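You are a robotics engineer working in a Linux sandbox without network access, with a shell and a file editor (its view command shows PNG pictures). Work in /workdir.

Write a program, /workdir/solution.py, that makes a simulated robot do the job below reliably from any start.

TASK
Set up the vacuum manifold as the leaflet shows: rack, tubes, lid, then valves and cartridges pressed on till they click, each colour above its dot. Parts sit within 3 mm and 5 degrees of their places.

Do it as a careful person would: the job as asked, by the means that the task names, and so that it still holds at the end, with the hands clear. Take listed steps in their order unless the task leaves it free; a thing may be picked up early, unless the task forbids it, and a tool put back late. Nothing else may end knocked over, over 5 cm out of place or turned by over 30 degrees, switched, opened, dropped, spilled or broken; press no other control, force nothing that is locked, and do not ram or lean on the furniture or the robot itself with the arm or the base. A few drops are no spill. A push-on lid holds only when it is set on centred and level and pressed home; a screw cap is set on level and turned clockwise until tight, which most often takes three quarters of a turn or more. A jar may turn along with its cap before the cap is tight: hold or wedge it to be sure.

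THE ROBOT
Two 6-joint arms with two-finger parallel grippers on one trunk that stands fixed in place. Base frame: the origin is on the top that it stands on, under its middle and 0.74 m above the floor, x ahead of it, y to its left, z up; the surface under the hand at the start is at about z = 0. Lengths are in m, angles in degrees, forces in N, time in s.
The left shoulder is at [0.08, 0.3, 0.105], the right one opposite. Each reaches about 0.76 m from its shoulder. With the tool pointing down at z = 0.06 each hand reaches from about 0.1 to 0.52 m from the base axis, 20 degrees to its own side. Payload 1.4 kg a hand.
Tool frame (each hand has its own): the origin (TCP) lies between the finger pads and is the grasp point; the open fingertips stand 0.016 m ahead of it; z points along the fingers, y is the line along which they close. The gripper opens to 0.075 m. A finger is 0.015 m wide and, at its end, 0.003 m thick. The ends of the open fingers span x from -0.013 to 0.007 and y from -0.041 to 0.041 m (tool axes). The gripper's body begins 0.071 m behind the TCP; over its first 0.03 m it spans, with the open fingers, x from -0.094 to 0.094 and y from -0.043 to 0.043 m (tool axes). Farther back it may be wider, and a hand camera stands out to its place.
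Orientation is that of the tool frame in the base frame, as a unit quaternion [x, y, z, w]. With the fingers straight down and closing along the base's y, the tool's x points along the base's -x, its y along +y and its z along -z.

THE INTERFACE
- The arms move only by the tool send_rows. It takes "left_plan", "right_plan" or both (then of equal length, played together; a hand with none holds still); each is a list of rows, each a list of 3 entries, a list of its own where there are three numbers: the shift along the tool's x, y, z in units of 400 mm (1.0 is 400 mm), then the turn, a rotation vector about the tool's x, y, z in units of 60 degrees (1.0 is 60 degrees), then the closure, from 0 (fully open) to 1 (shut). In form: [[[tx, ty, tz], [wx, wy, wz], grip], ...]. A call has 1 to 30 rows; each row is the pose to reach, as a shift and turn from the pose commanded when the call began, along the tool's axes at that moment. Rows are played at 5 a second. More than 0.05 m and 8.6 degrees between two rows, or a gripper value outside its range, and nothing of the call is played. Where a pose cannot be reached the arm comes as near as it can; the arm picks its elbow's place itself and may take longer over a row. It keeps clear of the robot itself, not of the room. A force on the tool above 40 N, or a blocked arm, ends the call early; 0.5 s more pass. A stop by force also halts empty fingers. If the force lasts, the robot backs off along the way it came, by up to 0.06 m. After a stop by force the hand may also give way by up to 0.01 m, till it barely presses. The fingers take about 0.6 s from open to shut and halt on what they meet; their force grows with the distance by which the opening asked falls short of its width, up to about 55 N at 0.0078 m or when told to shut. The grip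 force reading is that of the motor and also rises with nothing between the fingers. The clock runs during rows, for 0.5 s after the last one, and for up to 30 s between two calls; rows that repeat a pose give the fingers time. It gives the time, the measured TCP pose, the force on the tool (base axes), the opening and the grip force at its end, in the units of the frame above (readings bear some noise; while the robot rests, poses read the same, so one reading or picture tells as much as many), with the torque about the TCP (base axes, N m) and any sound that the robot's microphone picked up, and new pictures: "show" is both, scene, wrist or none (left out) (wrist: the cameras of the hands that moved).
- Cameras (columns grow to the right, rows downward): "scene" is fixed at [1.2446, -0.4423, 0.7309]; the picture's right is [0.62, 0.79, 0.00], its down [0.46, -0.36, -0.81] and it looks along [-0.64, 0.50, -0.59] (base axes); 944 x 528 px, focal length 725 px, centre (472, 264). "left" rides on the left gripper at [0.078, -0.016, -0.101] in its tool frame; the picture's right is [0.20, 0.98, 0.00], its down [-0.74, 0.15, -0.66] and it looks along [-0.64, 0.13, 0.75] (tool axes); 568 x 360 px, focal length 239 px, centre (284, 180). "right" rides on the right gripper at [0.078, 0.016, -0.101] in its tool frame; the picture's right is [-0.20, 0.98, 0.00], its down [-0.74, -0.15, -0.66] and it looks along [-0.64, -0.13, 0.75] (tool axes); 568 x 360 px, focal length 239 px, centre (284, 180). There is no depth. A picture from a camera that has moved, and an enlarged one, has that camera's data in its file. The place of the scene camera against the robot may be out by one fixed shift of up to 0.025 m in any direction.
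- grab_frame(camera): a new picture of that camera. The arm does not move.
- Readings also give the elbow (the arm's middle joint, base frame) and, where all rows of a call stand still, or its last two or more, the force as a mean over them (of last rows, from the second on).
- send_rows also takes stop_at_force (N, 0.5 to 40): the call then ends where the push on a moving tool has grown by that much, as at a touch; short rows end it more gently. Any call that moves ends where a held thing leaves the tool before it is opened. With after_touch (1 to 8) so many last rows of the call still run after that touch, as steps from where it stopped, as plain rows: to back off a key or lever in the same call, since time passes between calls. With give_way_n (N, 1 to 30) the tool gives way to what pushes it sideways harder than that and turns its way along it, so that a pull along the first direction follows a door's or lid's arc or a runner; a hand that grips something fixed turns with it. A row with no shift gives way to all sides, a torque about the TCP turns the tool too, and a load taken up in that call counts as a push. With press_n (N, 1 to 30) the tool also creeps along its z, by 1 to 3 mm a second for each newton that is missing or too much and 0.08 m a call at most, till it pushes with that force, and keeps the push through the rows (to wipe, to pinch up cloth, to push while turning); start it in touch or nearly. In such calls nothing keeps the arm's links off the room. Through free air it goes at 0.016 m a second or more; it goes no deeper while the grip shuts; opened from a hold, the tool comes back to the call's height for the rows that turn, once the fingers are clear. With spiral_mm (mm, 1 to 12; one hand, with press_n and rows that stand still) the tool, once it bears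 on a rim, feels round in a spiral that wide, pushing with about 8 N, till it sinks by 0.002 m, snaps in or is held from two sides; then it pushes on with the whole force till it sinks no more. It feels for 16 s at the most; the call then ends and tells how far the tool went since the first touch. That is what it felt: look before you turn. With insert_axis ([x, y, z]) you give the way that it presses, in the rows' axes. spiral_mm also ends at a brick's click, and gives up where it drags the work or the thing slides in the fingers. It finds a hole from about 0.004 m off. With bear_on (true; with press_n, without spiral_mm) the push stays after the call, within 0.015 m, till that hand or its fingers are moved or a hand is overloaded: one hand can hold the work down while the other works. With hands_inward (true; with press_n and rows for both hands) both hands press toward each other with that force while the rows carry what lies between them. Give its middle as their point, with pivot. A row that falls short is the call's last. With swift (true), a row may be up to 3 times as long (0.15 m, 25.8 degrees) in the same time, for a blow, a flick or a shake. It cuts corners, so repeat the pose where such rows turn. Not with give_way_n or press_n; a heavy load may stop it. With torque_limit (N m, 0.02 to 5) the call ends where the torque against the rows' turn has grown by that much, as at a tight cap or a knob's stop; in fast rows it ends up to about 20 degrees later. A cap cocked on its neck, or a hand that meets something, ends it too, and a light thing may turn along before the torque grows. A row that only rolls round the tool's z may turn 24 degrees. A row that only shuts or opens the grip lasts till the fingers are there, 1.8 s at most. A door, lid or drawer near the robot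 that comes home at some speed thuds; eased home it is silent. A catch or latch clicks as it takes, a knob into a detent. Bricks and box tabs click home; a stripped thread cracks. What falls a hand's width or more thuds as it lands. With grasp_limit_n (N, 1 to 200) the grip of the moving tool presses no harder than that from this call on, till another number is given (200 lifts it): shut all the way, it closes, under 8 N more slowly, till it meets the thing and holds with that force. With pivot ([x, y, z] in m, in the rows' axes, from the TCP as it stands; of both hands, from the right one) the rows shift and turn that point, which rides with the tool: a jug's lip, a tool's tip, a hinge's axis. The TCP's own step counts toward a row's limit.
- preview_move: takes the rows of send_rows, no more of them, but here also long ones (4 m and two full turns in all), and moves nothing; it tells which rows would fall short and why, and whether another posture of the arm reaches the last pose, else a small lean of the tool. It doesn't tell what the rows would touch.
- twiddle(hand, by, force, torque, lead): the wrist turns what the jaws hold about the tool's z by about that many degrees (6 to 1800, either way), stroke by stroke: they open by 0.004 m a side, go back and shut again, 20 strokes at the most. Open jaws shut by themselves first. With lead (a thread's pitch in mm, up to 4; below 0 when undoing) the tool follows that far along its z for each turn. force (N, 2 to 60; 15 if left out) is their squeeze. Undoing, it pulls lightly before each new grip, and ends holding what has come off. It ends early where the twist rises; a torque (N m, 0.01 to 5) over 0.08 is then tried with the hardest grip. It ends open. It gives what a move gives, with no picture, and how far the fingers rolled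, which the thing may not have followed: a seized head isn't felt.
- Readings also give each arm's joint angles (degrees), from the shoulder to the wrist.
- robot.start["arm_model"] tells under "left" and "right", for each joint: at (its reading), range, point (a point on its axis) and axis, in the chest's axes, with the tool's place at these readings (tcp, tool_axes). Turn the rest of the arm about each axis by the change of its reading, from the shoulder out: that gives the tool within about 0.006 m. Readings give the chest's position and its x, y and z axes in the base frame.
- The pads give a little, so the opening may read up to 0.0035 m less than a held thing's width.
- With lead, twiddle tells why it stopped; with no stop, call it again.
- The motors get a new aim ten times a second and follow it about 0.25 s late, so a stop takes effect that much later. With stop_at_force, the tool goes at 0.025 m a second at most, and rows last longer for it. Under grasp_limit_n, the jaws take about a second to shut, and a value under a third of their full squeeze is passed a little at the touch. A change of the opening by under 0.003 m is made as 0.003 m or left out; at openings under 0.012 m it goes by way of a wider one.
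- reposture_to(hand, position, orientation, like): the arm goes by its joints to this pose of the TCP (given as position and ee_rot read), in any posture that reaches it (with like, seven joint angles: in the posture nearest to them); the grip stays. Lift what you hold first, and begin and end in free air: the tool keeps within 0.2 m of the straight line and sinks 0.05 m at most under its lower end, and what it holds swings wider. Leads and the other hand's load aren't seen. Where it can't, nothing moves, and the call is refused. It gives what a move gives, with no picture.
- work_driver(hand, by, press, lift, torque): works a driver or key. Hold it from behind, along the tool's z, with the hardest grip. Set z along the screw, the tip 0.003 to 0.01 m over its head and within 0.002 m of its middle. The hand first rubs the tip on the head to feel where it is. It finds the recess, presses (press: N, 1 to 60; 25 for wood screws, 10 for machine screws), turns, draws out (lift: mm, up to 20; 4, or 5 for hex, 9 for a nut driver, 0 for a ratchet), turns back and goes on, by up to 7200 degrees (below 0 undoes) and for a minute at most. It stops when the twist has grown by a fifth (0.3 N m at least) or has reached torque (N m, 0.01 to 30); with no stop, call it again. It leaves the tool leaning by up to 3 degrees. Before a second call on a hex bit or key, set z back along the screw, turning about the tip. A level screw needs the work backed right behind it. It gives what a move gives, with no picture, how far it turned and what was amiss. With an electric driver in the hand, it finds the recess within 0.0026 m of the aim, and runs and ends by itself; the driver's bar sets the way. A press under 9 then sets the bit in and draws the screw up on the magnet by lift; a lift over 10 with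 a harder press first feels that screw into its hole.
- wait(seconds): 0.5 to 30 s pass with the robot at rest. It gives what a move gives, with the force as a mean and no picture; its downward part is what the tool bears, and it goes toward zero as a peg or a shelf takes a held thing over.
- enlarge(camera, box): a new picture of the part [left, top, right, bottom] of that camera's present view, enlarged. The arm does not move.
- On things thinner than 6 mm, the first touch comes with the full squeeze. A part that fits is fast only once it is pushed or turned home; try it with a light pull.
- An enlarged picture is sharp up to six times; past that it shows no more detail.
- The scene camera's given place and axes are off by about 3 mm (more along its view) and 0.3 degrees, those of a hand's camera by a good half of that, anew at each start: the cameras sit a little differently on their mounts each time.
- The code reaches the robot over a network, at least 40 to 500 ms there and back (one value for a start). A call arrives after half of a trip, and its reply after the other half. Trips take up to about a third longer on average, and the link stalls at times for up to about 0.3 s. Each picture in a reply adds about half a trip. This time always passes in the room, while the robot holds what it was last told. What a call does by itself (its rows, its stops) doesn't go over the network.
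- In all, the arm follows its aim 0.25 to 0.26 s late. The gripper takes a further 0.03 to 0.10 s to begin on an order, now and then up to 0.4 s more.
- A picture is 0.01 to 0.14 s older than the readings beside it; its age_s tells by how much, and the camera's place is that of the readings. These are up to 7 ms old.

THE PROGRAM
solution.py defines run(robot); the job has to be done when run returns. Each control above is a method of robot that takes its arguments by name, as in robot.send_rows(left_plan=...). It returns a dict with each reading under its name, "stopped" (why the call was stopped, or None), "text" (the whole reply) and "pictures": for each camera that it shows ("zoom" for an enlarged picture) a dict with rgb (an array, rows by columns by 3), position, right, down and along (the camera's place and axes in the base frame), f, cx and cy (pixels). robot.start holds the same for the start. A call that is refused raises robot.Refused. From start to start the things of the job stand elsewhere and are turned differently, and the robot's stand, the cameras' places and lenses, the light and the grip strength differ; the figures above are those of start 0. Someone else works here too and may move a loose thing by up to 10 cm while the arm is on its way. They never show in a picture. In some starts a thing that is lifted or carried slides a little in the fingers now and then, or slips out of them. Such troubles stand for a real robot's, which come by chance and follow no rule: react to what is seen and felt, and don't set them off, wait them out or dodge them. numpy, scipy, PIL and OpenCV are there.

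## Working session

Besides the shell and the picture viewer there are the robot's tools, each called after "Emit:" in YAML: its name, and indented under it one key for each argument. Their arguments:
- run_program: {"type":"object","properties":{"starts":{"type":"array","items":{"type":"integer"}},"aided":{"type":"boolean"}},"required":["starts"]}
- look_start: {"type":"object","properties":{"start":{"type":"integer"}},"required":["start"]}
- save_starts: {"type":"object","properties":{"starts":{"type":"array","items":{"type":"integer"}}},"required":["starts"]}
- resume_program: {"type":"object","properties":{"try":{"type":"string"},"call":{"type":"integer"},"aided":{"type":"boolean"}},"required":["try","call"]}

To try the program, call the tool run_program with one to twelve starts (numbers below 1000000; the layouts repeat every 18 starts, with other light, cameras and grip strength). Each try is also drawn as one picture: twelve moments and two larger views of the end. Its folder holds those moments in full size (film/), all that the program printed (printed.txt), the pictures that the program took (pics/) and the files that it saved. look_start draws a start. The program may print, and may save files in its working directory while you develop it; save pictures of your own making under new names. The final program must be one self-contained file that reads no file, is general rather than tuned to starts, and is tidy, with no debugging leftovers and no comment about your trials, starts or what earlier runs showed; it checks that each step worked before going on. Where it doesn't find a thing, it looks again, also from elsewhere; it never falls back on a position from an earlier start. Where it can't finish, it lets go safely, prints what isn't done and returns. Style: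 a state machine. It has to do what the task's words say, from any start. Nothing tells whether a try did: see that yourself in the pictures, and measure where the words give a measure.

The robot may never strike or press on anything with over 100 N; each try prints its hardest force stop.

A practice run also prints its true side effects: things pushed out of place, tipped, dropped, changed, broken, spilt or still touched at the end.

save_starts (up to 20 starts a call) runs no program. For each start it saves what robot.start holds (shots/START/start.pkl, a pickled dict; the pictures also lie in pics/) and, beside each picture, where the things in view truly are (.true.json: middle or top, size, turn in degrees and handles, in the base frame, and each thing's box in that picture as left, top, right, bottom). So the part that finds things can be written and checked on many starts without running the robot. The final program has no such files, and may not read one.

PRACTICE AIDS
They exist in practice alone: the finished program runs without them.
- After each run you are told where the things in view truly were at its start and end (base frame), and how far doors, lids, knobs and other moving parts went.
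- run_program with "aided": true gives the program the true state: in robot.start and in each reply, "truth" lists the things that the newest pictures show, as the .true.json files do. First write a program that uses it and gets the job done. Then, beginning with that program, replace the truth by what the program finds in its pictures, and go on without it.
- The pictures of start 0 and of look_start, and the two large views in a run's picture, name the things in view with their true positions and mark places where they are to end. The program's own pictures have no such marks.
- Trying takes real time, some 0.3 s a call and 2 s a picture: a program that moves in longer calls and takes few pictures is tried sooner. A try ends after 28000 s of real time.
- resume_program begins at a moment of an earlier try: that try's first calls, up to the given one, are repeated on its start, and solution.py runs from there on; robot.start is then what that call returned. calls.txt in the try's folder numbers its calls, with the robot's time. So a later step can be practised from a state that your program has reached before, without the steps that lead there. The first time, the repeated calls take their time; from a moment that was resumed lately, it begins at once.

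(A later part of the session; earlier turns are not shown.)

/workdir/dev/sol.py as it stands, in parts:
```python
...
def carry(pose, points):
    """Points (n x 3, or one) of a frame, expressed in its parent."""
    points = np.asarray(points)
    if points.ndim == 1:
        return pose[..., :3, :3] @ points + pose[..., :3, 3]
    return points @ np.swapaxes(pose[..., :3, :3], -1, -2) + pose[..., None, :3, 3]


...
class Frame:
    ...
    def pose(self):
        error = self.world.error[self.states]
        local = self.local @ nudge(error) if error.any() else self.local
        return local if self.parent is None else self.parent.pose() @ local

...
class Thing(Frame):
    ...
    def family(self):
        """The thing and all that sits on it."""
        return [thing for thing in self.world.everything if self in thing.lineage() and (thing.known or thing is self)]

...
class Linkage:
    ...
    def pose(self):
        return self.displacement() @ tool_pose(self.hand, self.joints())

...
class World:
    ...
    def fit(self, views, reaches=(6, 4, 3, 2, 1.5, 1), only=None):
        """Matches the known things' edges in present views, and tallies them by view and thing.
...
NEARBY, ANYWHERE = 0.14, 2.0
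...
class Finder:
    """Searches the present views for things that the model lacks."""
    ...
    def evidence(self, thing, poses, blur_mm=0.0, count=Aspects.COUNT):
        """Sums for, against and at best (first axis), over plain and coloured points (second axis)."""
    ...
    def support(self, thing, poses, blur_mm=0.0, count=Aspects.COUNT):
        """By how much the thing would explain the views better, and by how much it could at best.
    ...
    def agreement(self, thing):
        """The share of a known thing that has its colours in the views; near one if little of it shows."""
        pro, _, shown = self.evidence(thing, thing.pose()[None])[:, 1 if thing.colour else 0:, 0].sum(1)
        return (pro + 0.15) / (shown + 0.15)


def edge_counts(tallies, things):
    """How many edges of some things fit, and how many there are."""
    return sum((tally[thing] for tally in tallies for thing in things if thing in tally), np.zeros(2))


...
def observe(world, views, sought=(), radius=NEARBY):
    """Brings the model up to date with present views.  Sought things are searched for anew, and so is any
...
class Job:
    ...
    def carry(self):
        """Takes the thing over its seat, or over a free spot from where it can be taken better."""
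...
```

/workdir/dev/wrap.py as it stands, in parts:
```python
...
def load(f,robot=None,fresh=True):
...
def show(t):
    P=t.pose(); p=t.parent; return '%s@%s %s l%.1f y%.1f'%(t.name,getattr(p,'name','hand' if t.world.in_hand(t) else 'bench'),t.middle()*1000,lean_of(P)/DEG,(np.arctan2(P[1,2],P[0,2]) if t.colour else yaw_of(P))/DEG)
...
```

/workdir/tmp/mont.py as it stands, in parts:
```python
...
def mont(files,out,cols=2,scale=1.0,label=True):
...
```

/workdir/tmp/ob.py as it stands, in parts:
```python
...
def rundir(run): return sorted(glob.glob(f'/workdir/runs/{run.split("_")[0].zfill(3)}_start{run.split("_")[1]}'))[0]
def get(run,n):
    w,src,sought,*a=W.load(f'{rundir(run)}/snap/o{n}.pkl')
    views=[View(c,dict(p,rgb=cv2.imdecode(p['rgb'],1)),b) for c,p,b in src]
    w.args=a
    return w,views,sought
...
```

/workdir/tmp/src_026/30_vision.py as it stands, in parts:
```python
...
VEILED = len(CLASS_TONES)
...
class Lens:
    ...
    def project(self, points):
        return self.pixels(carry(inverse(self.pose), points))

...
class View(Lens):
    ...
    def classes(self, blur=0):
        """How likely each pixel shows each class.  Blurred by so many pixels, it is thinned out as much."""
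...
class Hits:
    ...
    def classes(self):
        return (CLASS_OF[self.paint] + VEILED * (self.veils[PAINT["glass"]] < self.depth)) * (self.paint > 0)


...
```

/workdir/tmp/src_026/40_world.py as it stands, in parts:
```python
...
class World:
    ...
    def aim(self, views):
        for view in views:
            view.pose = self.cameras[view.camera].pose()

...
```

```bash
cd /workdir; cat src/50_find.py; cut -c1-250 runs/028_start1039/trace.txt
```

```text
# ---------------------------------------------------------------------------------------------
# Finding things, and keeping track of them
# ---------------------------------------------------------------------------------------------

WORK_AREA = np.array([[-0.05, -0.33], [0.85, 0.42]])
NEARBY, ANYWHERE = 0.14, 2.0
SURE = 150.0
RESTING = spread((0.25, 0.25, 0.02), (0.01, 0.01, 0.12))
GRIPPED = spread(0.15, 0.3)
SLIDING = spread((2, 0, 2), (0, 4, 0))
SWINGING = spread((3, 0, 3), (0, 30, 0))
SEATED = {"rack": spread((1.2, 1.2, 0.3), (0.1, 0.1, 0.6)), "lid": spread((1, 1, 0.6), (0.2, 0.1, 0.5)),
          "tube": spread((0.8, 0.8, 0.3), 0.8), "valve": spread((0.2, 0.2, 0.7), 0.5),
          "cartridge": spread((0.4, 0.4, 0.7), 0.8)}
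STEADY_LEANS = {"tube": (0.0, 90 * DEG), "valve": (0.0, 90 * DEG, np.pi), "cartridge": (0.0, 87.3 * DEG)}
TIPPED_OVER = {"rack": (108 * DEG,), "lid": (64 * DEG, np.pi)}


def in_work_area(points):
    return ((points[..., :2] > WORK_AREA[0]) & (points[..., :2] < WORK_AREA[1])).all(-1)


def over_tank(tank, points):
    return (np.abs(carry(inverse(tank.pose()), points)[..., :2]) < (0.1, 0.045)).all(-1)


def distances(shapes, points, within=0.05):
    """Distance from each point to the bench or the nearest hard solid; exact only up to `within`."""
    every = points.reshape(-1, 3)
    out = np.minimum(every[:, 2], within)
    low, high = every.min(0) - within, every.max(0) + within
    for _, pose, solids in shapes:
        hard = [solid for solid in solids if solid.hard]
        centres, reaches = carry(pose, np.array([s.centre for s in hard])), np.array([[s.reach] for s in hard])
        close = ((centres + reaches > low) & (centres - reaches < high)).all(1)
        if close.any():
            local = carry(inverse(pose), every)
            for solid in itertools.compress(hard, close):
                near = np.flatnonzero(norm(local - solid.centre) < solid.reach + out)
                out[near] = np.minimum(out[near], solid.distance(local[near]))
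    return out.reshape(points.shape[:-1])


def climb(merit, pose, axes, covariance, rounds=6, count=140):
    """Improves a pose by drawing twists (in the given axes) ever closer around the best ones."""
    mean = np.zeros(6)
    for left in range(rounds, 0, -1):
        twists = RANDOM.multivariate_normal(mean, covariance, count, method="eigh", check_valid="ignore")
        twists[0] = mean
        elite = twists[np.argsort(-merit(axes @ nudge(twists) @ inverse(axes) @ pose, left / rounds))[:count // 10]]
        mean, covariance = elite[:count // 30].mean(0), np.cov(elite.T) + 0.12 * covariance
    best = axes @ nudge(mean) @ inverse(axes) @ pose
    return merit(best[None], 0.0)[0], best


def seat_on(world, thing, colour=None):
    """The thing that a thing belongs on, and its pose there."""
    if thing.kind == "rack":
        return world.tank, shift(z=TANK_FLOOR)
    if thing.kind == "lid":
        return world.tank, shift(z=TANK_RIM - LID_SEAT)
    colour = colour or thing.colour
    if thing.kind == "tube":
        facing = np.sign(world.rack.pose()[:3, 0] @ world.tank.pose()[:3, 0])
        return world.rack, shift(facing * PORT_X[colour], 0, RACK_FLOOR)
    if thing.kind == "valve":
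        return world.lid, shift(PORT_X[colour], 0, LID_TOP - TIP)
    return world.parts["valve", colour], shift(z=LENGTH["valve"] - TIP)


def sockets(world, thing):
    """Each known place that is made to take a thing, as its holder and the thing's pose there."""
    seats = []
    if thing.colour:
        depth = RAIL_TOP["valve"] - TIP if thing.kind == "valve" else BOARD_TOP
        seats += [(world.stand, seat) for seat in shift(SLOT_X, SLOT_Y[thing.kind], depth)]
        seats += [seat_on(world, thing, colour) for colour in COLOURS]
    elif thing.kind in ("rack", "lid"):
        seats += [(world.tank, seat_on(world, thing)[1] @ turn(2, yaw)) for yaw in (0, np.pi)]
    return [(holder, holder.pose() @ seat) for holder, seat in seats if holder.known and lean_of(holder.pose()) < 0.2]


def freedom(thing, pose):
    """How far a pose from a search may be off, in the base's axes."""
    if thing.kind in ("rack", "lid"):
        return spread((3, 3, 1.5), (1.2, 1.2, 2)) if np.sin(lean_of(pose)) < 9 * DEG else spread(3.5, 3.5)
    if not thing.colour:
        return spread(thing.reach / MM / 30 * np.array([1, 1, 0]), (0, 0, 2))
    if np.abs(lean_of(pose) - np.array(STEADY_LEANS[thing.kind])).min() < 1.2 * DEG:
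        return spread((1.5, 1.5, 0), (0, 0, 6 * np.sin(lean_of(pose))))
    return spread(1.5, (4, 4, 6))


def suppose(thing, parent, pose):
    """Puts a thing where a search suggests."""
    if parent is thing.world.bench:
        thing.put(pose, 1.5 * freedom(thing, pose) + spread(0.15, 0.4 if thing.colour else 0.02))
    elif isinstance(parent, Thing):
        thing.put(pose, SEATED[thing.kind], parent, pose)
    else:
        thing.put(pose, SLIDING + GRIPPED, parent, parent.pose())
    for member in set(thing.family()) - {thing}:
        member.loosen(SEATED[member.kind])


class Finder:
    """Searches the present views for things that the model lacks."""

    def __init__(self, world, views):
        self.world, self.views = world, views
        self.backdrops = [Backdrop(view, world.shapes(view.camera)) for view in views]

    def evidence(self, thing, poses, blur_mm=0.0, count=Aspects.COUNT):
        """Sums for, against and at best (first axis), over plain and coloured points (second axis)."""
        sums = np.zeros((3, 2, len(poses)))
        for backdrop in self.backdrops:
            for part in np.array_split(np.arange(len(poses)), len(poses) * count // 40000 + 1):
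                *terms, coloured = backdrop.weigh(thing, poses[part], blur_mm, count)
                sums[:, :, part] += [[(term * ~coloured).sum(1), (term * coloured).sum(1)] for term in terms]
        return sums

    def support(self, thing, poses, blur_mm=0.0, count=Aspects.COUNT):
        """By how much the thing would explain the views better, and by how much it could at best.
        On its back, the lid shows no colours and hardly stands out from the board."""
        pro, against, shown = self.evidence(thing, poses, blur_mm, count)
        gain, on_back = pro - against, (thing.kind == "lid") & (poses[:, 2, 2] < -0.9)
        needs_both = (thing.kind in ("cartridge", "lid")) & ~on_back
        weakest = np.where(needs_both, 0.15 * gain.sum(0) + 4 * gain.min(0), np.inf)
        return np.minimum(gain.sum(0), weakest), shown.sum(0) * np.where(on_back, 0.3, 1)

    def unrest(self, thing, poses, coarseness=0.0):
        """A penalty for poses in which a thing would float, or sink into something."""
        skin = thinned(thing.skin, 45) if thing.colour else np.vstack([thinned(thing.skin, 120), thing.corners])
        points = carry(poses, skin)
        gaps = distances(self.world.still_shapes([thing]), points, 0.02) / MM
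        if not thing.colour:
            afloat = np.minimum(gaps, (points[..., 2] - BOARD_TOP) / MM).min(1)
            return np.maximum(np.maximum(afloat, -gaps.min(1)) - 2 - 3 * coarseness, 0) * 0.08
        upper = skin[:, 2] > thing.centre[2] + 4 * MM
        higher_end = np.maximum(gaps[:, upper].min(1), gaps[:, ~upper].min(1))
        afloat = np.where(np.abs(poses[:, 2, 2]) > 0.95, gaps.min(1), higher_end)
        return (np.maximum(afloat - 1.5, 0) + np.maximum(-gaps.min(1) - 1.5, 0)) * 0.08

    def large_seeds(self, thing):
        insets = ((0.8, 0.35), (0.2, -0.15)) if thing.kind == "leaflet" else ((0.2, 0.1), (-0.05, -0.03))
        low, high = WORK_AREA + insets
        span = {"rack": np.pi, "board": np.pi / 2, "leaflet": np.pi / 3}.get(thing.kind, 2 * np.pi)
        x, y, yaw = grid(np.arange(low[0], high[0], 0.02), np.arange(low[1], high[1], 0.02),
                         np.arange(-span / 2, span / 2, 15 * DEG))
        seeds, tank = flat(x, y, BOARD_TOP / 2 if thing.kind in ("rack", "lid") else 0.0, yaw), self.world.tank
        if thing.kind == "lid" and tank.known:
            seeds[over_tank(tank, seeds[:, :3, 3]), 2, 3] = TANK_RIM - LID_SEAT
        return seeds

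    def fallen_seeds(self, thing, count=90000):
        """Poses around a thing's last one, on the bench or on the tank's rim, tipped over or at any other lean."""
        heading, spin = RANDOM.uniform(0, 2 * np.pi, (2, count))
        x, y = RANDOM.normal(thing.middle()[:2], 90 * MM, (count, 2)).T
        leans = turn(1, np.pi * RANDOM.random(count)) @ turn(2, spin)
        leans[::2] = turn(0, RANDOM.choice(TIPPED_OVER[thing.kind], count // 2))
        poses = flat(x, y, 0.0, heading) @ leans @ shift(*-thing.centre)
        on_rim = over_tank(self.world.tank, carry(poses, thing.centre)) & (RANDOM.random(count) < 0.5)
        ground = np.where(on_rim, TANK_RIM - RANDOM.uniform(0, 1.5 * LID_SEAT, count), BOARD_TOP / 2)
        return shift(z=ground - carry(poses, thing.corners)[..., 2].min(1)) @ poses

    def part_seeds(self, thing, count=1500):
        """Standing and lying poses that put a part's coloured band on pixels that nothing explains."""
        paint, seeds = PAINT[thing.colour], [np.zeros((0, 4, 4))]
        for backdrop in self.backdrops:
            view, behind = backdrop.view, backdrop.points()
            explained = ndimage.binary_dilation((backdrop.paint == paint).reshape(-1, backdrop.rows)).ravel()
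            row, column = np.nonzero(view.classes(1)[..., paint::VEILED].max(-1) > 150)
            cell = backdrop.cell(column, row)
            veiled = backdrop.classes()[cell] >= VEILED
            free = ~explained[cell] & ~np.isin(backdrop.paint[cell], (PAINT["unknown"], PAINT["hand"], PAINT["paper"]))
            free &= (veiled | (view.classes(1)[row, column, paint] > 150)) & (backdrop.rays[cell, 2] < -0.2)
            if free.sum() < 6:
                continue
            pick = RANDOM.choice(np.flatnonzero(free), count)
            rays = view.rays(np.column_stack([column[pick], row[pick]]))
            leans = RANDOM.choice(STEADY_LEANS[thing.kind][thing.kind == "cartridge":], count)
            propped = RANDOM.random(count) < (0.25 if thing.kind == "valve" else 0.5)
            leans[propped] = RANDOM.normal(80, 35 if thing.parent else 15, propped.sum()).clip(0, 130) * DEG
            poses = turn(2, RANDOM.uniform(0, 2 * np.pi, count)) @ turn(1, leans)
            ground = np.choose(RANDOM.integers(3, size=count), [0, BOARD_TOP, behind[cell[pick], 2]])
            band = carry(poses, thing.solids[0].centre)
            height = ground - carry(poses, thing.skin)[..., 2].min(1) + band[:, 2]
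            eye = view.pose[:3, 3]
            poses[:, :3, 3] = eye + rays * ((height - eye[2]) / rays[:, 2])[:, None] - band
            seeds.append(poses[in_work_area(poses[:, :3, 3])])
        return np.concatenate(seeds)

    def levelled(self, thing, pose):
        """A part that nearly lies flat, laid flat on what is under it."""
        lying, middle = STEADY_LEANS[thing.kind][1], carry(pose, thing.centre)
        if abs(lean_of(pose) - lying) * thing.reach > 4 * MM:
            return pose
        level = flat(*middle, np.arctan2(pose[1, 2], pose[0, 2])) @ turn(1, lying) @ shift(*-thing.centre)
        drops = carry(level, thing.skin)[:, 2].min() - np.array([0, BOARD_TOP])
        level = shift(z=-drops[np.abs(drops).argmin()]) @ level
        sunk = distances(self.world.still_shapes([thing]), carry(level, thing.skin)).min() < -1.5 * MM
        return pose if sunk or np.abs(drops).min() > 5 * MM else level

    def candidates(self, thing, radius, loose):
        """The best places of a thing within a radius of its last one, as (merit, parent, pose), the best first."""
        blur_mm, last, held = 3 if thing.colour else 10, thing.pose(), self.world.in_hand(thing)

        def near(poses):
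            moves = carry(poses, thing.centre) - carry(last, thing.centre)
            return norm(moves[..., :2]) < (radius if thing.parent else ANYWHERE)

        def merit(poses, coarseness):
            count = Aspects.COUNT if thing.kind == "board" else 120
            gains, bests = self.support(thing, poses, 0.6 * blur_mm * coarseness ** 2, count)
            if thing.kind == "tube":
                pale, shown = np.sum([backdrop.paleness(poses) for backdrop in self.backdrops], 0)
                gains *= 0.55 + 0.75 * (pale + 0.1) / (shown + 0.4)
            if held:
                slips = twist_of(inverse(thing.parent.pose()) @ poses @ inverse(thing.local)) / (SLIDING + GRIPPED)
                return gains - 0.2 * bests - 0.03 * norm(slips)
            return gains - 0.2 * bests - self.unrest(thing, poses, coarseness)

        def steadiness(pose):
            return 0.78 if thing.colour and freedom(thing, pose).all() else 1

        def improve(pose):
            return climb(merit, pose, shift(*carry(pose, thing.centre)), np.diag((2.2 * freedom(thing, pose)) ** 2))

        def best_from(seeds, first=()):
            seeds = seeds[near(seeds)]
            if len(seeds):
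                seeds = seeds[np.argsort(-self.support(thing, seeds, blur_mm, 45)[0])[:500]]
                seeds = seeds[np.argsort(-merit(seeds, 1.0))]
            seeds = np.array([*first, *seeds])
            tips = thing.centre + np.outer((-thing.reach, thing.reach), UP if thing.colour else (1, 0, 0))
            for _ in range(5):
                if not len(seeds):
                    break
                value, pose = improve(seeds[0])
                if thing.colour and freedom(thing, seeds[0]).all():
                    value, pose = improve(self.levelled(thing, pose))
                yield value * steadiness(pose), self.world.bench, pose
                ends = carry(seeds, tips)
                seeds = seeds[norm((ends - ends[0]) * (1, 1, 5)).max(1) > 0.7 * thing.reach]

        if held:
            value, pose = max((climb(merit, last, thing.parent.pose(), np.diag(slip ** 2), 8, 300)
                               for slip in (3 * SLIDING, SWINGING)), key=lambda entry: entry[0])
            return [(value, thing.parent, pose)]
        found = []
        for holder, pose in (socket for socket in sockets(self.world, thing) if near(socket[1])):
            (gain,), (shown,) = self.support(thing, pose[None])
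            found.append((1.3 * gain - 0.2 * shown, holder, pose))
        if not loose:
            return sorted(found, key=lambda entry: -entry[0])
        lay_loose = thing.parent is self.world.bench or thing.parent and not thing.colour
        found += best_from(self.part_seeds(thing) if thing.colour else self.large_seeds(thing),
                           [last] if lay_loose else [])
        if thing.kind in ("rack", "lid") and thing.parent and radius == ANYWHERE:
            found += best_from(self.fallen_seeds(thing))
        if thing.kind == "stand":
            value, pose = improve(max(found, key=lambda entry: entry[0])[2] @ turn(2, np.pi))
            found.append((value, self.world.bench, pose))
        if thing.parent is self.world.bench:
            best = max(value for value, _, _ in found)
            if merit(last[None], 0.0)[0] > 0.3 * best:
                found.append((best * steadiness(last) - self.unrest(thing, last[None])[0], thing.parent, last))
        return sorted(found, key=lambda entry: -entry[0])

    def try_out(self, thing, parent, pose):
        """Fits a thing from a pose on.  Gives the filter's result and a merit, which is zero for a poor fit."""
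        suppose(thing, parent, pose)
        reaches = (2.5, 1.5, 1, 1) if thing.colour else (7, 5, 3, 2, 1.5, 1)
        posterior, tally = self.world.fit(self.views, reaches, thing.family())
        (gain,), (shown,) = self.support(thing, thing.pose()[None])
        fitting, count = edge_counts(tally.values(), thing.family())
        if fitting > 0.45 * count + 40 and self.agreement(thing) > 0.5:
            gain = max(gain, 0.21, 0.31 * shown)
        needed = least_share(thing) * count + 15
        if thing.colour:
            needed = (0.2 if gain > 0.7 * shown + 0.1 else 0.4) * count + 2
        good = (fitting > needed or thing.kind == "leaflet") and gain > max(0.2, 0.3 * shown)
        return posterior, gain * (0.5 + fitting / (count + 4)) * good

    def find(self, thing, radius, loose):
        """Puts a thing into the model if it is found in a socket or, with `loose`, anywhere else."""
        world, candidates, merits = self.world, self.candidates(thing, radius, loose), []
        mark, last, last_band = world.mark(), thing.pose(), thing.band()
        for value, parent, pose in candidates[:3]:
            if value > (max(0.04, 0.7 * candidates[0][0]) if merits else -0.2):
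                merits.append(self.try_out(thing, parent, pose)[1] * max(value, 0.04))
                world.rewind(mark)
        thing.known = False
        world.aim(self.views)
        if max(merits, default=0) > 0:
            world.accept(self.try_out(thing, *candidates[np.argmax(merits)][1:])[0])
            axis = 2 if thing.colour else 0
            facing, moved = thing.pose()[:3, axis] @ last[:3, axis], norm(thing.band() - last_band)
            thing.sureness *= np.sign(facing) * (abs(facing) > 0.8 and moved < 60 * MM)

    def include(self, thing):
        for backdrop, member in itertools.product(self.backdrops, thing.family()):
            backdrop.add(member.pose(), member.solids)

    def agreement(self, thing):
        """The share of a known thing that has its colours in the views; near one if little of it shows."""
        pro, _, shown = self.evidence(thing, thing.pose()[None])[:, 1 if thing.colour else 0:, 0].sum(1)
        return (pro + 0.15) / (shown + 0.15)


def edge_counts(tallies, things):
    """How many edges of some things fit, and how many there are."""
    return sum((tally[thing] for tally in tallies for thing in things if thing in tally), np.zeros(2))


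def edge_share(tallies, things):
    """The share of edges that fit; a fair one if there are few."""
    fitting, count = edge_counts(tallies, things)
    return (fitting + 20) / (count + 27)


def least_share(thing):
    """The share of a thing's edges that has to fit.  Half of a plain board's fit even if it is off, and
    half of the stand's if it is the other way round."""
    return {"board": 0.7, "stand": 0.6}.get(thing.kind, 0.45)


def edges_fit(tallies, thing):
    """Whether a thing's edges fit in each view and in all together, by themselves or along with what sits on it."""
    def share(things):
        return min(edge_share(tallies, things), *(edge_share([tally], things) + 0.08 for tally in tallies))

    return max(share([thing]), share(thing.family())) >= least_share(thing)


def both_ways(thing):
    """A thing's pose, and the one with its ends swapped that looks much the same."""
    swap = shift(z=2 * thing.solids[0].centre[2]) @ turn(1, np.pi) if thing.colour else turn(2, np.pi)
    return thing.pose(), thing.pose() @ swap


def likeness(view, others, thing, pose):
    """About how many pixels around a thing have the colours that they would have with it at a pose."""
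    steps = np.linspace(-1.3, 1.3, 64) * thing.reach * view.scale(thing.middle())
    pixels = np.rint(view.project(thing.middle()) + np.stack(grid(steps, steps), -1)).astype(int)
    pixels = pixels[view.inside(pixels)]
    kinds = Hits(others + [(thing, pose, thing.solids)], view.pose[:3, 3], view.rays(pixels)).classes()
    return view.classes()[pixels[:, 1], pixels[:, 0], kinds].sum() / 255 * min(steps[1] - steps[0], 2) ** 2 / 4


def weigh_both_ways(world, views, thing):
    """Adds what the views say about which way round a thing is, and turns it if they speak for that."""
    poses = np.array(both_ways(thing))
    if thing.colour and not -3 < distances(world.still_shapes([thing]), carry(poses[1], thing.skin)).min() / MM < 5:
        return
    for view in (view for view in views if carry(inverse(view.pose), thing.middle())[2] > 0.08):
        others = [shape for shape in world.shapes(view.camera) if shape[0] is not thing]
        if thing.kind == "tube":
            thing.sureness += 70 * Backdrop(view, others).paleness(poses)[0] @ (1, -1)
        else:
            thing.sureness += likeness(view, others, thing, poses[0]) - likeness(view, others, thing, poses[1])
    if thing.sureness < 0:
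        thing.put(poses[1], freedom(thing, poses[1]) / 2)
        thing.sureness *= -1


def pull_in(world, views, things):
    """Where a hand's camera seems too far off for matching edges, sets the error states by a coarse search.
    Tells whether that was so."""
    wanted, anchor, moved = {}, world.bench, False
    for view in views:
        camera, axes = world.cameras[view.camera], shift(*carry(view.pose, 0.25 * UP))
        if camera in wanted or view.camera == "scene":
            wanted.setdefault(camera, inverse(view.pose) @ anchor.pose())
            continue
        backdrop = Backdrop(view, [shape for shape in world.shapes(view.camera) if shape[0] not in things])
        shown = [thing for thing in things if backdrop.weigh(thing, thing.pose()[None])[2].sum() > 0.15]
        covariance = 2 * world.doubt(things[0], camera, axes) + np.diag(spread(2, 0.3) ** 2)

        def merit(moves, coarseness):
            weighed = [backdrop.weigh(thing, moves @ thing.pose(), 12 * coarseness ** 2, 100) for thing in shown]
            twists = twist_of(inverse(axes) @ moves @ axes)
            surprise = (twists @ np.linalg.inv(covariance) * twists).sum(1)
            return sum((pro - against).sum(1) for pro, against, _, _ in weighed) - 0.015 * surprise

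        value, move = climb(merit, np.eye(4), axes, covariance, 8, 300)
        better = value > 1.15 * merit(np.eye(4)[None], 0.0)[0] + 0.2
        wanted[camera] = inverse(view.pose) @ (move if better else np.eye(4)) @ anchor.pose()
        moved |= better
    jacobian = np.vstack([world.relative_jacobian(things[0], camera, np.eye(4)) for camera in wanted])
    noise = np.diag(np.tile(spread(0.2, 0.03) ** 2, len(wanted)))
    gain = world.covariance @ jacobian.T @ np.linalg.inv(jacobian @ world.covariance @ jacobian.T + noise)
    first = inverse(anchor.pose()) @ things[0].pose()
    for _ in range(3):
        moves = np.array([camera.pose() @ seen @ first @ inverse(things[0].pose()) for camera, seen in wanted.items()])
        world.error += gain @ twist_of(moves).ravel()
    return moved


def track(world, views, guess=0.0):
    """Fits the known things to views, but for views from a hand that won't fit at all."""
    landmarks = [thing for thing in world.things() if not world.in_hand(thing) and thing is not world.leaflet]
    fits = []
    for coarse in (False, True):
        world.guess(views, guess)
        if not coarse or landmarks and views and pull_in(world, views, landmarks):
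            fits.append((*world.fit(views), world.error.copy()))
    posterior, tally, error = max(fits, key=lambda fit: edge_counts(fit[1].values(), world.things()) @ (1, -0.3))
    world.guess(views, error)
    sound = [view for view in views if view.camera == "scene" or edge_share([tally[view]], landmarks) > 0.4]
    return (posterior, tally) if sound == views else track(world, sound, guess)


def seek(world, views, radii, plausible):
    """Searches for things, each within its radius; a plausible one that isn't found stays where it was.
    A loose tube shows little but its band, which other parts have too, so it is the last to be looked for."""
    finder, found = Finder(world, views), []
    tubes = [(thing, True) for thing in radii if thing.kind == "tube"]
    for thing, loose in [(thing, thing.kind != "tube") for thing in radii] + tubes:
        rivals = [part for part in world.parts.values() if part.colour == thing.colour and part is not thing]
        if thing.known or (thing, loose) in tubes and not thing.parent and not all(part.known for part in rivals):
            continue
        finder.find(thing, radii[thing], loose)
        if thing.known:
            found.append(thing)
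        elif loose and thing in plausible:
            thing.known = all(norm(part.band() - thing.band()) > 12 * MM for part in rivals if part in found)
        if thing.known:
            finder.include(thing)
    return found


def observe(world, views, sought=(), radius=NEARBY):
    """Brings the model up to date with present views.  Sought things are searched for anew, and so is any
    loose thing that isn't where it was; one that is plainly gone becomes unknown.  Gives the things found."""
    for thing in world.things():
        if world.in_hand(thing):
            thing.loosen(SLIDING / 4, thing.parent.pose())
        elif thing.parent is world.bench:
            thing.loosen(RESTING, shift(*thing.middle()))
    mark, (posterior, tally) = world.mark(), track(world, views)
    finder = Finder(world, list(tally))
    agreement = {thing: finder.agreement(thing) for thing in world.things()}
    mistakable = [part.colour for part in sought if part.kind == "cartridge" and not part.parent]

    def in_doubt(thing):
        if thing.fitted and thing is not world.lid or thing is world.leaflet and radius < ANYWHERE:
            return False
        mistaken = thing.colour in mistakable and thing.parent is world.bench
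        return mistaken or agreement[thing] < 0.5 or not edges_fit(tally.values(), thing)

    doubted = [thing for thing in world.things() if thing in sought or in_doubt(thing)]
    for thing in doubted:
        thing.known = False
    world.accept(track(world, list(tally))[0] if doubted else posterior)
    world.aim(views)
    radii = {thing: radius if thing in sought else NEARBY
             for thing in [world.board] * (world.board in doubted) + world.everything if thing in [*sought, *doubted]}
    found = seek(world, views, radii, [thing for thing in doubted if agreement[thing] > 0.4 or world.in_hand(thing)])
    if found:
        world.guess(views, world.rewind(mark, found))
        for thing in found:
            suppose(thing, thing.parent, thing.pose())
        world.accept(track(world, views, world.error.copy())[0])
    for thing in world.things():
        if thing.kind in ("tank", "lid", "tube", "valve") and thing.parent is world.bench and thing.sureness < SURE:
            weigh_both_ways(world, views, thing)
    return found
[0 0s] SURVEY   
[5 14s]   look 0.7s left hand [0. 0. 0.] 
[9 14s]   look 6.0s left hand [-2.9  1.4  1. ] 
[9 14s] SURVEY   
[15 27s]   look 2.4s left hand [-1.5  1.6  0.2]  lid@bench [382.5 342.7  31.2] l2.3 y175.5; leaflet@bench [910.6 278.2 130. ] l0.0 y4.9; board@bench [535.1 262.7   4. ] l0.0 y3.4;
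[15 27s] SURVEY   
[23 50s]   look 0.6s left hand [-0.9 -1.2 -1. ] 
[23 50s] SURVEY   
[29 60s]   look 0.6s left hand [ 0.9 -2.7 -4.6] 
[29 60s] SURVEY   
[35 74s]   look 0.6s left hand [-0.2 -0.9 -0.5] 
[35 74s] SURVEY   
[35 74s] CHOOSE   (real 118 cpu 14)
[35 74s] SEARCH   
[44 96s]   look 10.9s left hand [0.4 0.6 0.3]  red tube@stand [316.3  84.3  57.9] l0.2 y-22.2; yellow tube@stand [212.2  84.   58. ] l0.2 y-23.8; green tube@stand [368.4  84.6  57.8] l0.1 y-96.1; blue tube@stand [264.2  84.3  58. ] l0.1 y-67.0; red c
[44 96s] CHOOSE   (real 161 cpu 25)
[44 96s] REACH rack  
[48 116s]   look 1.5s left hand [ 0.6  0.5 -0.2] 
[48 116s] GRASP  rack@bench [544.2 155.6  58.4] l0.1 y19.2 left slant 60 at [-5.3  0.  91.8] open 30 cost 1.1 q [-26.  23. 100.   8. -38. -28.] 
[48 116s] stopped by dev
[48 116s] END [] real 185 cpu 27
```

```bash
cd /workdir/tmp; cat > lf.py <<'E'
from ob import *
import sol
ot=Finder.try_out
def to(self,th,parent,pose):
    r=ot(self,th,parent,pose)
    if th.kind=='lid':
        _,tally=self.world.fit(self.views,(1,),th.family()); (g,),(s,)=self.support(th,th.pose()[None]); pro,ag,sh=self.evidence(th,th.pose()[None])[...,0]
        print('   try',W.show(th),'edges',edge_counts(tally.values(),th.family()),'gain %.2f shown %.2f agree %.2f'%(g,s,self.agreement(th)),'pro',(pro*100).round(),'ag',(ag*100).round(),'sh',(sh*100).round(),'-> %.2f'%r[1])
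    return r
Finder.try_out=to
oc=Finder.candidates
def cand(self,th,*a):
    c=oc(self,th,*a)
    if th.kind=='lid': print(' cand',*['%.2f %s;'%(m,(carry(P,th.centre)*1000).round()) for m,_,P in c[:3]])
    return c
Finder.candidates=cand
run,ns=sys.argv[1].split(':')
for n in ns.split(','):
    w,views,sought=get(run,n); w.lid.known=False
    f=observe(w,views,list({*[t for t in sought if not t.colour],w.lid}),ANYWHERE); print(n,[t.name for t in f])
E
python3 lf.py 28_1039:9,15,23,29,35,44
```

```text
 cand 0.34 [371. 351.  28.]; -0.06 [807. 329.  32.]; -0.15 [826. 291.  28.];
   try lid@bench [374.  347.1  28.3] l2.3 y175.6 edges [226. 312.] gain 0.61 shown 1.90 agree 0.65 pro [98. 20.] ag [32.  8.] sh [145.  45.] -> 0.74
   try lid@bench [374.  347.1  28.3] l2.3 y175.6 edges [226. 312.] gain 0.61 shown 1.90 agree 0.65 pro [98. 20.] ag [32.  8.] sh [145.  45.] -> 0.74
9 ['tank', 'lid', 'rack', 'leaflet', 'board']
 cand 1.78 [535. 289.  31.]; 1.71 [528. 270.  33.]; 1.71 [542. 279.  40.];
   try lid@bench [536.9 289.8  29.4] l176.4 y29.4 edges [ 19. 323.] gain 1.70 shown 0.81 agree 0.76 pro [202.   0.] ag [32.  0.] sh [270.   0.] -> 0.00
   try lid@bench [526.1 271.   33.4] l176.5 y-150.5 edges [ 11. 255.] gain 1.69 shown 0.81 agree 0.78 pro [208.   0.] ag [39.  0.] sh [271.   0.] -> 0.00
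   try lid@bench [541.1 277.8  39.3] l175.1 y32.0 edges [ 17. 326.] gain 1.67 shown 0.82 agree 0.75 pro [201.   0.] ag [34.  0.] sh [273.   0.] -> 0.00
15 []
 cand 0.36 [387. 340.  32.]; 0.01 [555. 549.  29.]; 0.01 [582. 506.  29.];
   try lid@bench [385.9 339.9  33.4] l2.3 y175.5 edges [262. 321.] gain 0.64 shown 1.92 agree 0.61 pro [89. 21.] ag [32.  8.] sh [146.  46.] -> 0.84
   try lid@bench [385.9 339.9  33.4] l2.3 y175.5 edges [262. 321.] gain 0.64 shown 1.92 agree 0.61 pro [89. 21.] ag [32.  8.] sh [146.  46.] -> 0.84
23 ['lid']
 cand 0.66 [399. 319.  63.]; 0.55 [364. 325.  55.]; 0.53 [413. 324.  55.];
   try lid@bench [396.8 318.6  63.1] l154.2 y-12.9 edges [ 29. 188.] gain 0.30 shown 0.66 agree 0.40 pro [78.  0.] ag [48.  0.] sh [219.   0.] -> 0.00
   try lid@bench [364.1 325.1  55. ] l155.3 y172.7 edges [ 26. 157.] gain 0.49 shown 0.60 agree 0.51 pro [94.  0.] ag [45.  0.] sh [200.   0.] -> 0.00
   try lid@bench [409.7 323.2  54.5] l156.6 y0.6 edges [ 24. 219.] gain 0.54 shown 0.64 agree 0.45 pro [88.  0.] ag [34.  0.] sh [215.   0.] -> 0.00
29 []
 cand 0.99 [420. 321.  54.]; 0.86 [394. 327.  49.]; 0.74 [380. 339.  41.];
   try lid@bench [420.5 319.3  54. ] l157.4 y-17.1 edges [ 51. 268.] gain 0.42 shown 0.82 agree 0.32 pro [76.  0.] ag [34.  0.] sh [272.   0.] -> 0.00
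   try lid@bench [394.7 329.1  49.4] l153.2 y168.4 edges [ 34. 333.] gain 0.06 shown 2.59 agree 0.37 pro [85.  0.] ag [42.  0.] sh [252.   7.] -> 0.00
   try lid@bench [382.4 334.4  45. ] l154.9 y1.6 edges [ 62. 309.] gain 0.58 shown 0.74 agree 0.42 pro [97.  0.] ag [39.  0.] sh [248.   0.] -> 0.00
35 []
 cand 0.99 [423. 332.  58.]; 0.99 [384. 342.  31.]; 0.82 [415. 329.  54.];
   try lid@bench [424.  331.9  57.2] l154.4 y-18.9 edges [ 49. 279.] gain 1.06 shown 0.82 agree 0.57 pro [149.   0.] ag [42.  0.] sh [272.   0.] -> 0.00
   try lid@bench [383.4 342.2  30.9] l2.5 y175.5 edges [415. 491.] gain 1.24 shown 2.68 agree 0.66 pro [134.  38.] ag [38. 10.] sh [200.  68.] -> 1.66
   try lid@bench [416.3 329.8  53.6] l155.9 y172.4 edges [ 30. 292.] gain 0.89 shown 0.79 agree 0.49 pro [121.   0.] ag [32.  0.] sh [262.   0.] -> 0.00
   try lid@bench [383.4 342.2  30.9] l2.5 y175.5 edges [415. 491.] gain 1.24 shown 2.68 agree 0.66 pro [134.  38.] ag [38. 10.] sh [200.  68.] -> 1.66
44 ['lid']
```

```bash
cd /workdir; cat src/75_eyes.py
```

```text
# ---------------------------------------------------------------------------------------------
# Looking
# ---------------------------------------------------------------------------------------------

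def skeleton(world, hand, joints):
    """Points along the middle of an arm and its hand."""
    links = link_poses(hand, joints)
    in_tool = np.array([(0, 0, 0), (-0.044, 0, -0.078), (-0.044, 0, -0.166), world.cameras[hand].local[:3, 3]])
    upper_arm, forearm = carry(links[1], LINKS[1:2] / 2), carry(links[2], np.linspace(0, LINKS[2], 4))
    return np.concatenate([upper_arm, forearm, carry(links[-1], in_tool)], -2)


def arms_apart(world, hand, joints):
    """Whether postures of an arm keep well away from the other arm as it stands."""
    others = skeleton(world, other(hand), world.arms[other(hand)].joints())
    return norm(skeleton(world, hand, joints)[..., None, :] - others).min((-1, -2)) > 0.17


class Eyes:
    """Takes pictures, and finds places to take them from."""

    def __init__(self, robot, world):
        self.robot, self.world = robot, world
        self.lenses = {camera: Lens(robot.start["pictures"][camera]) for camera in world.cameras}
        self.bench_colours = {camera: [] for camera in world.cameras}

    def view(self, camera, picture):
        """Each camera's colours are balanced on the bench in its first pictures."""
        colours, usual = self.bench_colours[camera], PAINT_RGB[PAINT["bench"]]
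        if len(colours) < 3 and (colour := bench_colour(picture["rgb"])) is not None:
            colours.append(colour)
        return View(camera, picture, usual / np.median(colours or [usual], 0))

    def whole(self, camera):
        return self.view(camera, self.robot.grab_frame(camera=camera)["pictures"][camera])

    def close_up(self, camera, point, span):
        """A view that is about `span` wide around a point."""
        lens = self.lenses[camera]
        lens.pose = self.world.cameras[camera].pose()
        half = lens.size / 2 * np.clip(span * lens.scale(point) / lens.size[0], 1 / 6, 1)
        if half[0] > 0.4 * lens.size[0]:
            return self.whole(camera)
        middle = np.clip(lens.project(point), half, lens.size - half)
        box = [int(edge) for edge in (*(middle - half), *(middle + half))]
        return self.view(camera, self.robot.enlarge(camera=camera, box=box)["pictures"]["zoom"])

    def share_seen(self, camera, points, pose=None):
        """The share of some points that a camera sees, where it is or from a pose."""
        world, lens = self.world, self.lenses[camera]
        shapes = world.shapes(camera) if pose is None else world.still_shapes() + world.arm_shapes(other(camera))
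        lens.pose = world.cameras[camera].pose() if pose is None else pose
        eye = lens.pose[:3, 3]
        hits, depth = Hits(shapes, eye, unit(points - eye)), norm(points - eye)
        clear = (hits.depth > depth - 12 * MM) * np.where(hits.veils[PAINT["glass"]] < depth, 0.7, 1)
        return (clear * lens.inside(lens.project(points), 10)).mean()

    def lookout(self, hand, points):
        """A posture from which a hand's camera shows some points, from a side that the other cameras lack."""
        world, middle, now = self.world, points.mean(0), self.world.arms[hand].joints()

        def across(pose):
            line = unit(middle - pose[..., :3, 3])
            return np.eye(3) - line[..., None] * line[..., None, :]

        known = 0.1 * np.eye(3) + sum(self.share_seen(camera, points) ** 2 * across(world.cameras[camera].pose())
                                      for camera in ("scene", other(hand)))
        drawn = RANDOM.uniform((-70, -45, 30, -40, -75, -110), (35, 45, 150, 82, 75, 110), (12000, 6))
        joints = np.vstack([now, mirrored(hand, drawn)])
        cameras = world.tool_at(hand, joints) @ world.cameras[hand].local
        seen, bones = carry(inverse(cameras), middle), skeleton(world, hand, joints)
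        right, down, ahead = seen.T
        good = (np.abs(right) < 0.7 * ahead) & (down > -0.5 * ahead) & (down < -0.3 * ahead)
        good &= (norm(seen) < 0.5) & (norm(seen) > 0.22) & arms_apart(world, hand, joints)
        good &= (bones[..., 2].min(1) > 0.14) & (bones[..., 1].max(1) < 0.45) & (bones[..., 0].max(1) < 0.7)
        good &= (norm(bones - middle).min(1) > 0.18) & (cameras[:, 2, 3] - middle[2] > 0.3 * norm(seen))
        costs = 0.8 * travel(now, joints) + 3 * norm(seen) + 0.5 * (np.arange(len(joints)) > 0)
        best = min(np.flatnonzero(good)[:60], default=0, key=lambda k: costs[k] + np.trace(
            np.linalg.inv(known + self.share_seen(hand, points, cameras[k]) ** 2 * across(cameras[k]))))
        return joints[best]
```

```bash
cd /workdir/tmp; cat > lf2.py <<'E'
from ob import *
import json
ims=[]
for n in (9,15,29,35):
    w,views,sought=get('28_1039',n); v=[v for v in views if v.camera=='scene'][-1]
    src=[s for s in W.load(f'{rundir("28_1039")}/snap/o{n}.pkl')[1] if s[0]=='scene'][-1]
    rgb=cv2.imdecode(src[1]['rgb'],1); w.aim(views); c=v.project(np.array([.385,.338,.03])).astype(int); r=110
    sl=np.s_[max(c[1]-70,0):c[1]+90,max(c[0]-r,0):c[0]+r]; print(n,c,v.size)
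    cl=v.classes(); k=cl.argmax(-1)%VEILED
    ims+=[cv2.resize(rgb[sl][...,::-1].copy(),(440,320)),cv2.resize(np.clip(PAINT_RGB[k][sl],0,255).astype(np.uint8)[...,::-1].copy(),(440,320),interpolation=0)]
mont(ims,'m.png',4)
E
python3 lf2.py; grep -n "def weigh" -A32 ../src/30_vision.py ../src/40_world.py | cut -d- -f3- | head -60; grep -n "def rewind" -A14 ../src/40_world.py; ls ../runs/027_start1039/pics | grep png | head -48 | tr '\n' ' '
```

```text
9 [620  53] [944 528]
15 [620  54] [944 528]
29 [620  52] [944 528]
35 [619  53] [944 528]
../src/30_vision.py:285:    def weigh(self, thing, poses, blur_mm=0.0, count=Aspects.COUNT):
        """For the points of a thing at each pose: what speaks for it there, what speaks against it,
        how much could speak for it at best, and whether it is a coloured one."""
        view = self.view
        in_camera = (inverse(view.pose) @ poses).astype(np.float32)
        points, classes = thing.aspects.take(inverse(in_camera)[:, :3, 3], count)
        seen = carry(in_camera, points)
        pixel = np.rint(view.pixels(seen))
        inside = view.inside(pixel) & (seen[..., 2] > 0.02)
        column, row = np.moveaxis((pixel * inside[..., None]).astype(int), -1, 0)
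        cell = self.cell(column, row)
        scale = view.focal / np.maximum(carry(in_camera, thing.centre)[:, 2], 0.05)
        blur = blur_mm * MM * np.median(scale)
        blur = int(2 ** min(np.round(np.log2(blur)), 5)) if blur > 0.71 else 0
        chances, column, row = view.classes(blur), column // max(blur, 1), row // max(blur, 1)
        depth = norm(seen)
        weight = (inside & (depth < self.depth[cell] + 6 * MM + 0.1 * (classes < 0) * thing.reach)) * 1.5 / count
        weight *= np.minimum(thing.reach * scale / 16, 1)[:, None]
        behind, kind = self.classes()[cell], np.abs(classes)
        kind = np.where(self.veils[PAINT["glass"]][cell] < depth, kind % VEILED + VEILED, kind)
        behind = np.where(kind > VEILED, behind % VEILED + VEILED * (behind > 0), behind)
        own = chances[row, column, kind] / 255
        spilling = own * (behind != kind) * ((behind > 0) | COLOURED[kind])
        against = np.where(classes > 0, chances[row, column, behind] / 255, spilling)
        return weight * own * (classes > 0), weight * against, weight * (classes > 0), COLOURED[kind]

    def paleness(self, poses):
        """For a tube at each pose: how much paler the view is along its clear wall than beside it, and how
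        much it could be at best."""
        view, axis = self.view, carry(poses, np.outer(np.linspace(10, 62, 10) * MM, UP))
        across = unit(np.cross(axis - self.origin, poses[:, None, :3, 2]))
        points = axis + np.array([-12, 12, -3, 3])[:, None, None, None] * MM * across
        pixel = np.rint(view.project(points))
295:    def rewind(self, mark, kept=()):
296-        """Goes back to a mark, but for some frames.  Gives what was learnt since, as error states."""
297-        learnt, self.covariance = np.zeros_like(self.error), mark[0].copy()
298-        for frame, (parent, local) in mark[1].items():
299-            if frame not in kept:
300-                learnt[frame.states] = twist_of(inverse(local) @ frame.local)
301-                frame.parent, frame.local = parent, local
302-        for arm, values in mark[2].items():
303-            learnt[arm.states], arm.values = arm.values - values, values
304-        self.error[:] = 0
305-        return learnt
000_left.png 000_right.png 000_scene.png 007_scene.png 008_scene.png 009_left.png 010_right.png 011_zoom.png 015_scene.png 016_left.png 017_right.png 018_zoom.png 025_scene.png 026_left.png 027_right.png 028_zoom.png 032_scene.png 033_left.png 034_right.png 035_zoom.png 040_scene.png 041_left.png 042_right.png 043_zoom.png 051_scene.png 052_left.png 053_right.png 054_zoom.png 055_zoom.png 059_scene.png 060_left.png 061_right.png 062_zoom.png 066_left.png 067_zoom.png 077_left.png 078_zoom.png 079_zoom.png 083_left.png 084_zoom.png 085_zoom.png 088_left.png 089_zoom.png 090_zoom.png 098_left.png 099_zoom.png 100_zoom.png 107_right.png 
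```

View /workdir/tmp/m.png

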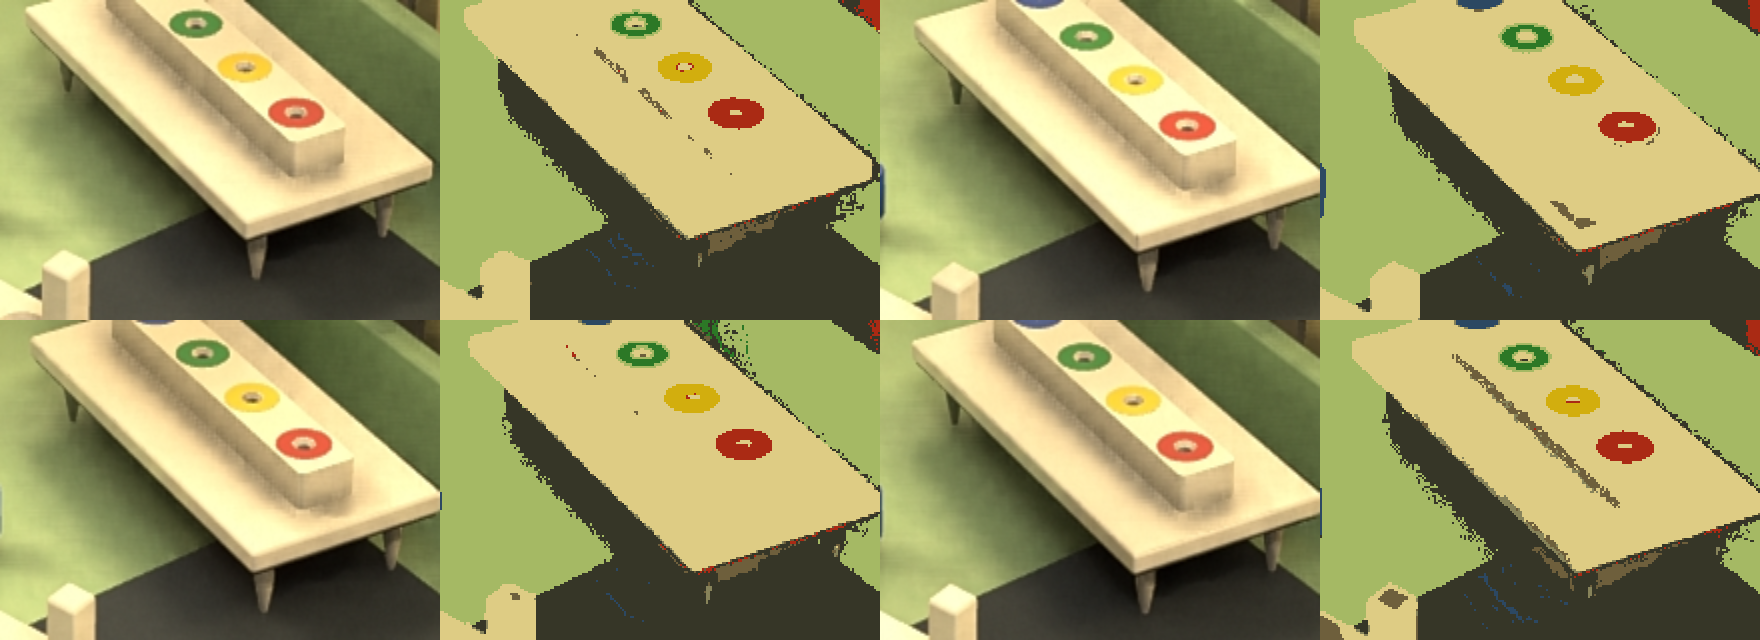

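```bash
cd /workdir/tmp; grep -n "def take_reading" -A16 ../src/40_world.py; cat rg.py | head -40; cat ../runs/027_start1039/pics/011_zoom.json; echo; cat ../runs/028_start1039/pics/011_zoom.json
```

```text
169:    def take_reading(self, reply):
170-        """Follows the arms.  What the arm's model leaves unexplained is forgotten as the arm moves on."""
171-        for hand, arm in self.arms.items():
172-            joints, frame = read_joints(reply, hand), self.hands[hand]
173-            keep = np.exp(-np.sqrt(np.abs(joints - arm.read).max() / (80 * DEG)))
174-            frame.local = nudge(keep * twist_of(frame.local))
175-            self.fade(frame.states, keep)
176-            frame.loosen(self.HAND_SLACK * np.sqrt(1 - keep ** 2))
177-            arm.set_reading(joints)
178-            self.openings[hand] = reply[hand + "_gripper_width"]
179-
180-    def things(self):
181-        return [thing for thing in self.everything if all(link.known for link in thing.lineage())]
182-
183-    def held_by(self, hand):
184-        return next((thing for thing in self.things() if thing.parent is self.hands[hand]), None)
185-
"""replay looks with sought things; error of found things against truth, relative to the tank/stand"""
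from ob import *
from lg import log
import re
NM={'tank':'manifold tank','lid':'manifold lid','rack':'collection rack','stand':'cartridge board','board':'lid board','tube':'collection tube','valve':'flow valve','cartridge':'extraction cartridge'}
def tn(t): return (t.colour+' ' if t.colour else '')+NM.get(t.kind,'x')
for run in sys.argv[1:]:
    L=log(run); ns=sorted(int(re.search(r'o(\d+)\.pkl',f)[1]) for f in glob.glob(rundir(run)+'/snap/o*.pkl')); errs=[]
    for n in ns:
        w,views,sought=get(run,n)
        if not sought or n<36: continue
        T={}
        for e in L[:n+1]: T.update({t['name']:np.array(t['centre']) for t in e['r'].get('truth') or [] if 'centre' in t})
        was={t:t.known for t in w.everything}
        f=observe(w,views,sought,*w.args); off=w.tank.middle()-T['manifold tank']
        for t in w.everything:
            if t in f and tn(t) in T and not w.in_hand(t):
                e=(t.middle()-off-T[tn(t)])*1000; errs.append(norm(e))
                if norm(e)>4.5: print(' ',run,n,W.show(t),'err',e)
            elif t in sought and t not in f or was[t] and not t.known: print(' ',run,n,t.name,'not found','known' if t.known else 'UNKNOWN')
    print(run,len(errs),'median %.1f'%np.median(errs),flush=True)
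{"position": [1.3005, -0.3262, 0.6964], "right": [0.5286, 0.8488, 0.0], "down": [0.5009, -0.312, -0.8073], "along": [-0.6853, 0.4268, -0.5901], "f": 1429.1, "cx": 535.1, "cy": 189.1, "age_s": 0.039}
{"position": [1.3005, -0.3262, 0.6964], "right": [0.5286, 0.8488, 0.0], "down": [0.5009, -0.312, -0.8073], "along": [-0.6853, 0.4268, -0.5901], "f": 1429.1, "cx": 535.1, "cy": 189.1, "age_s": 0.031}
```

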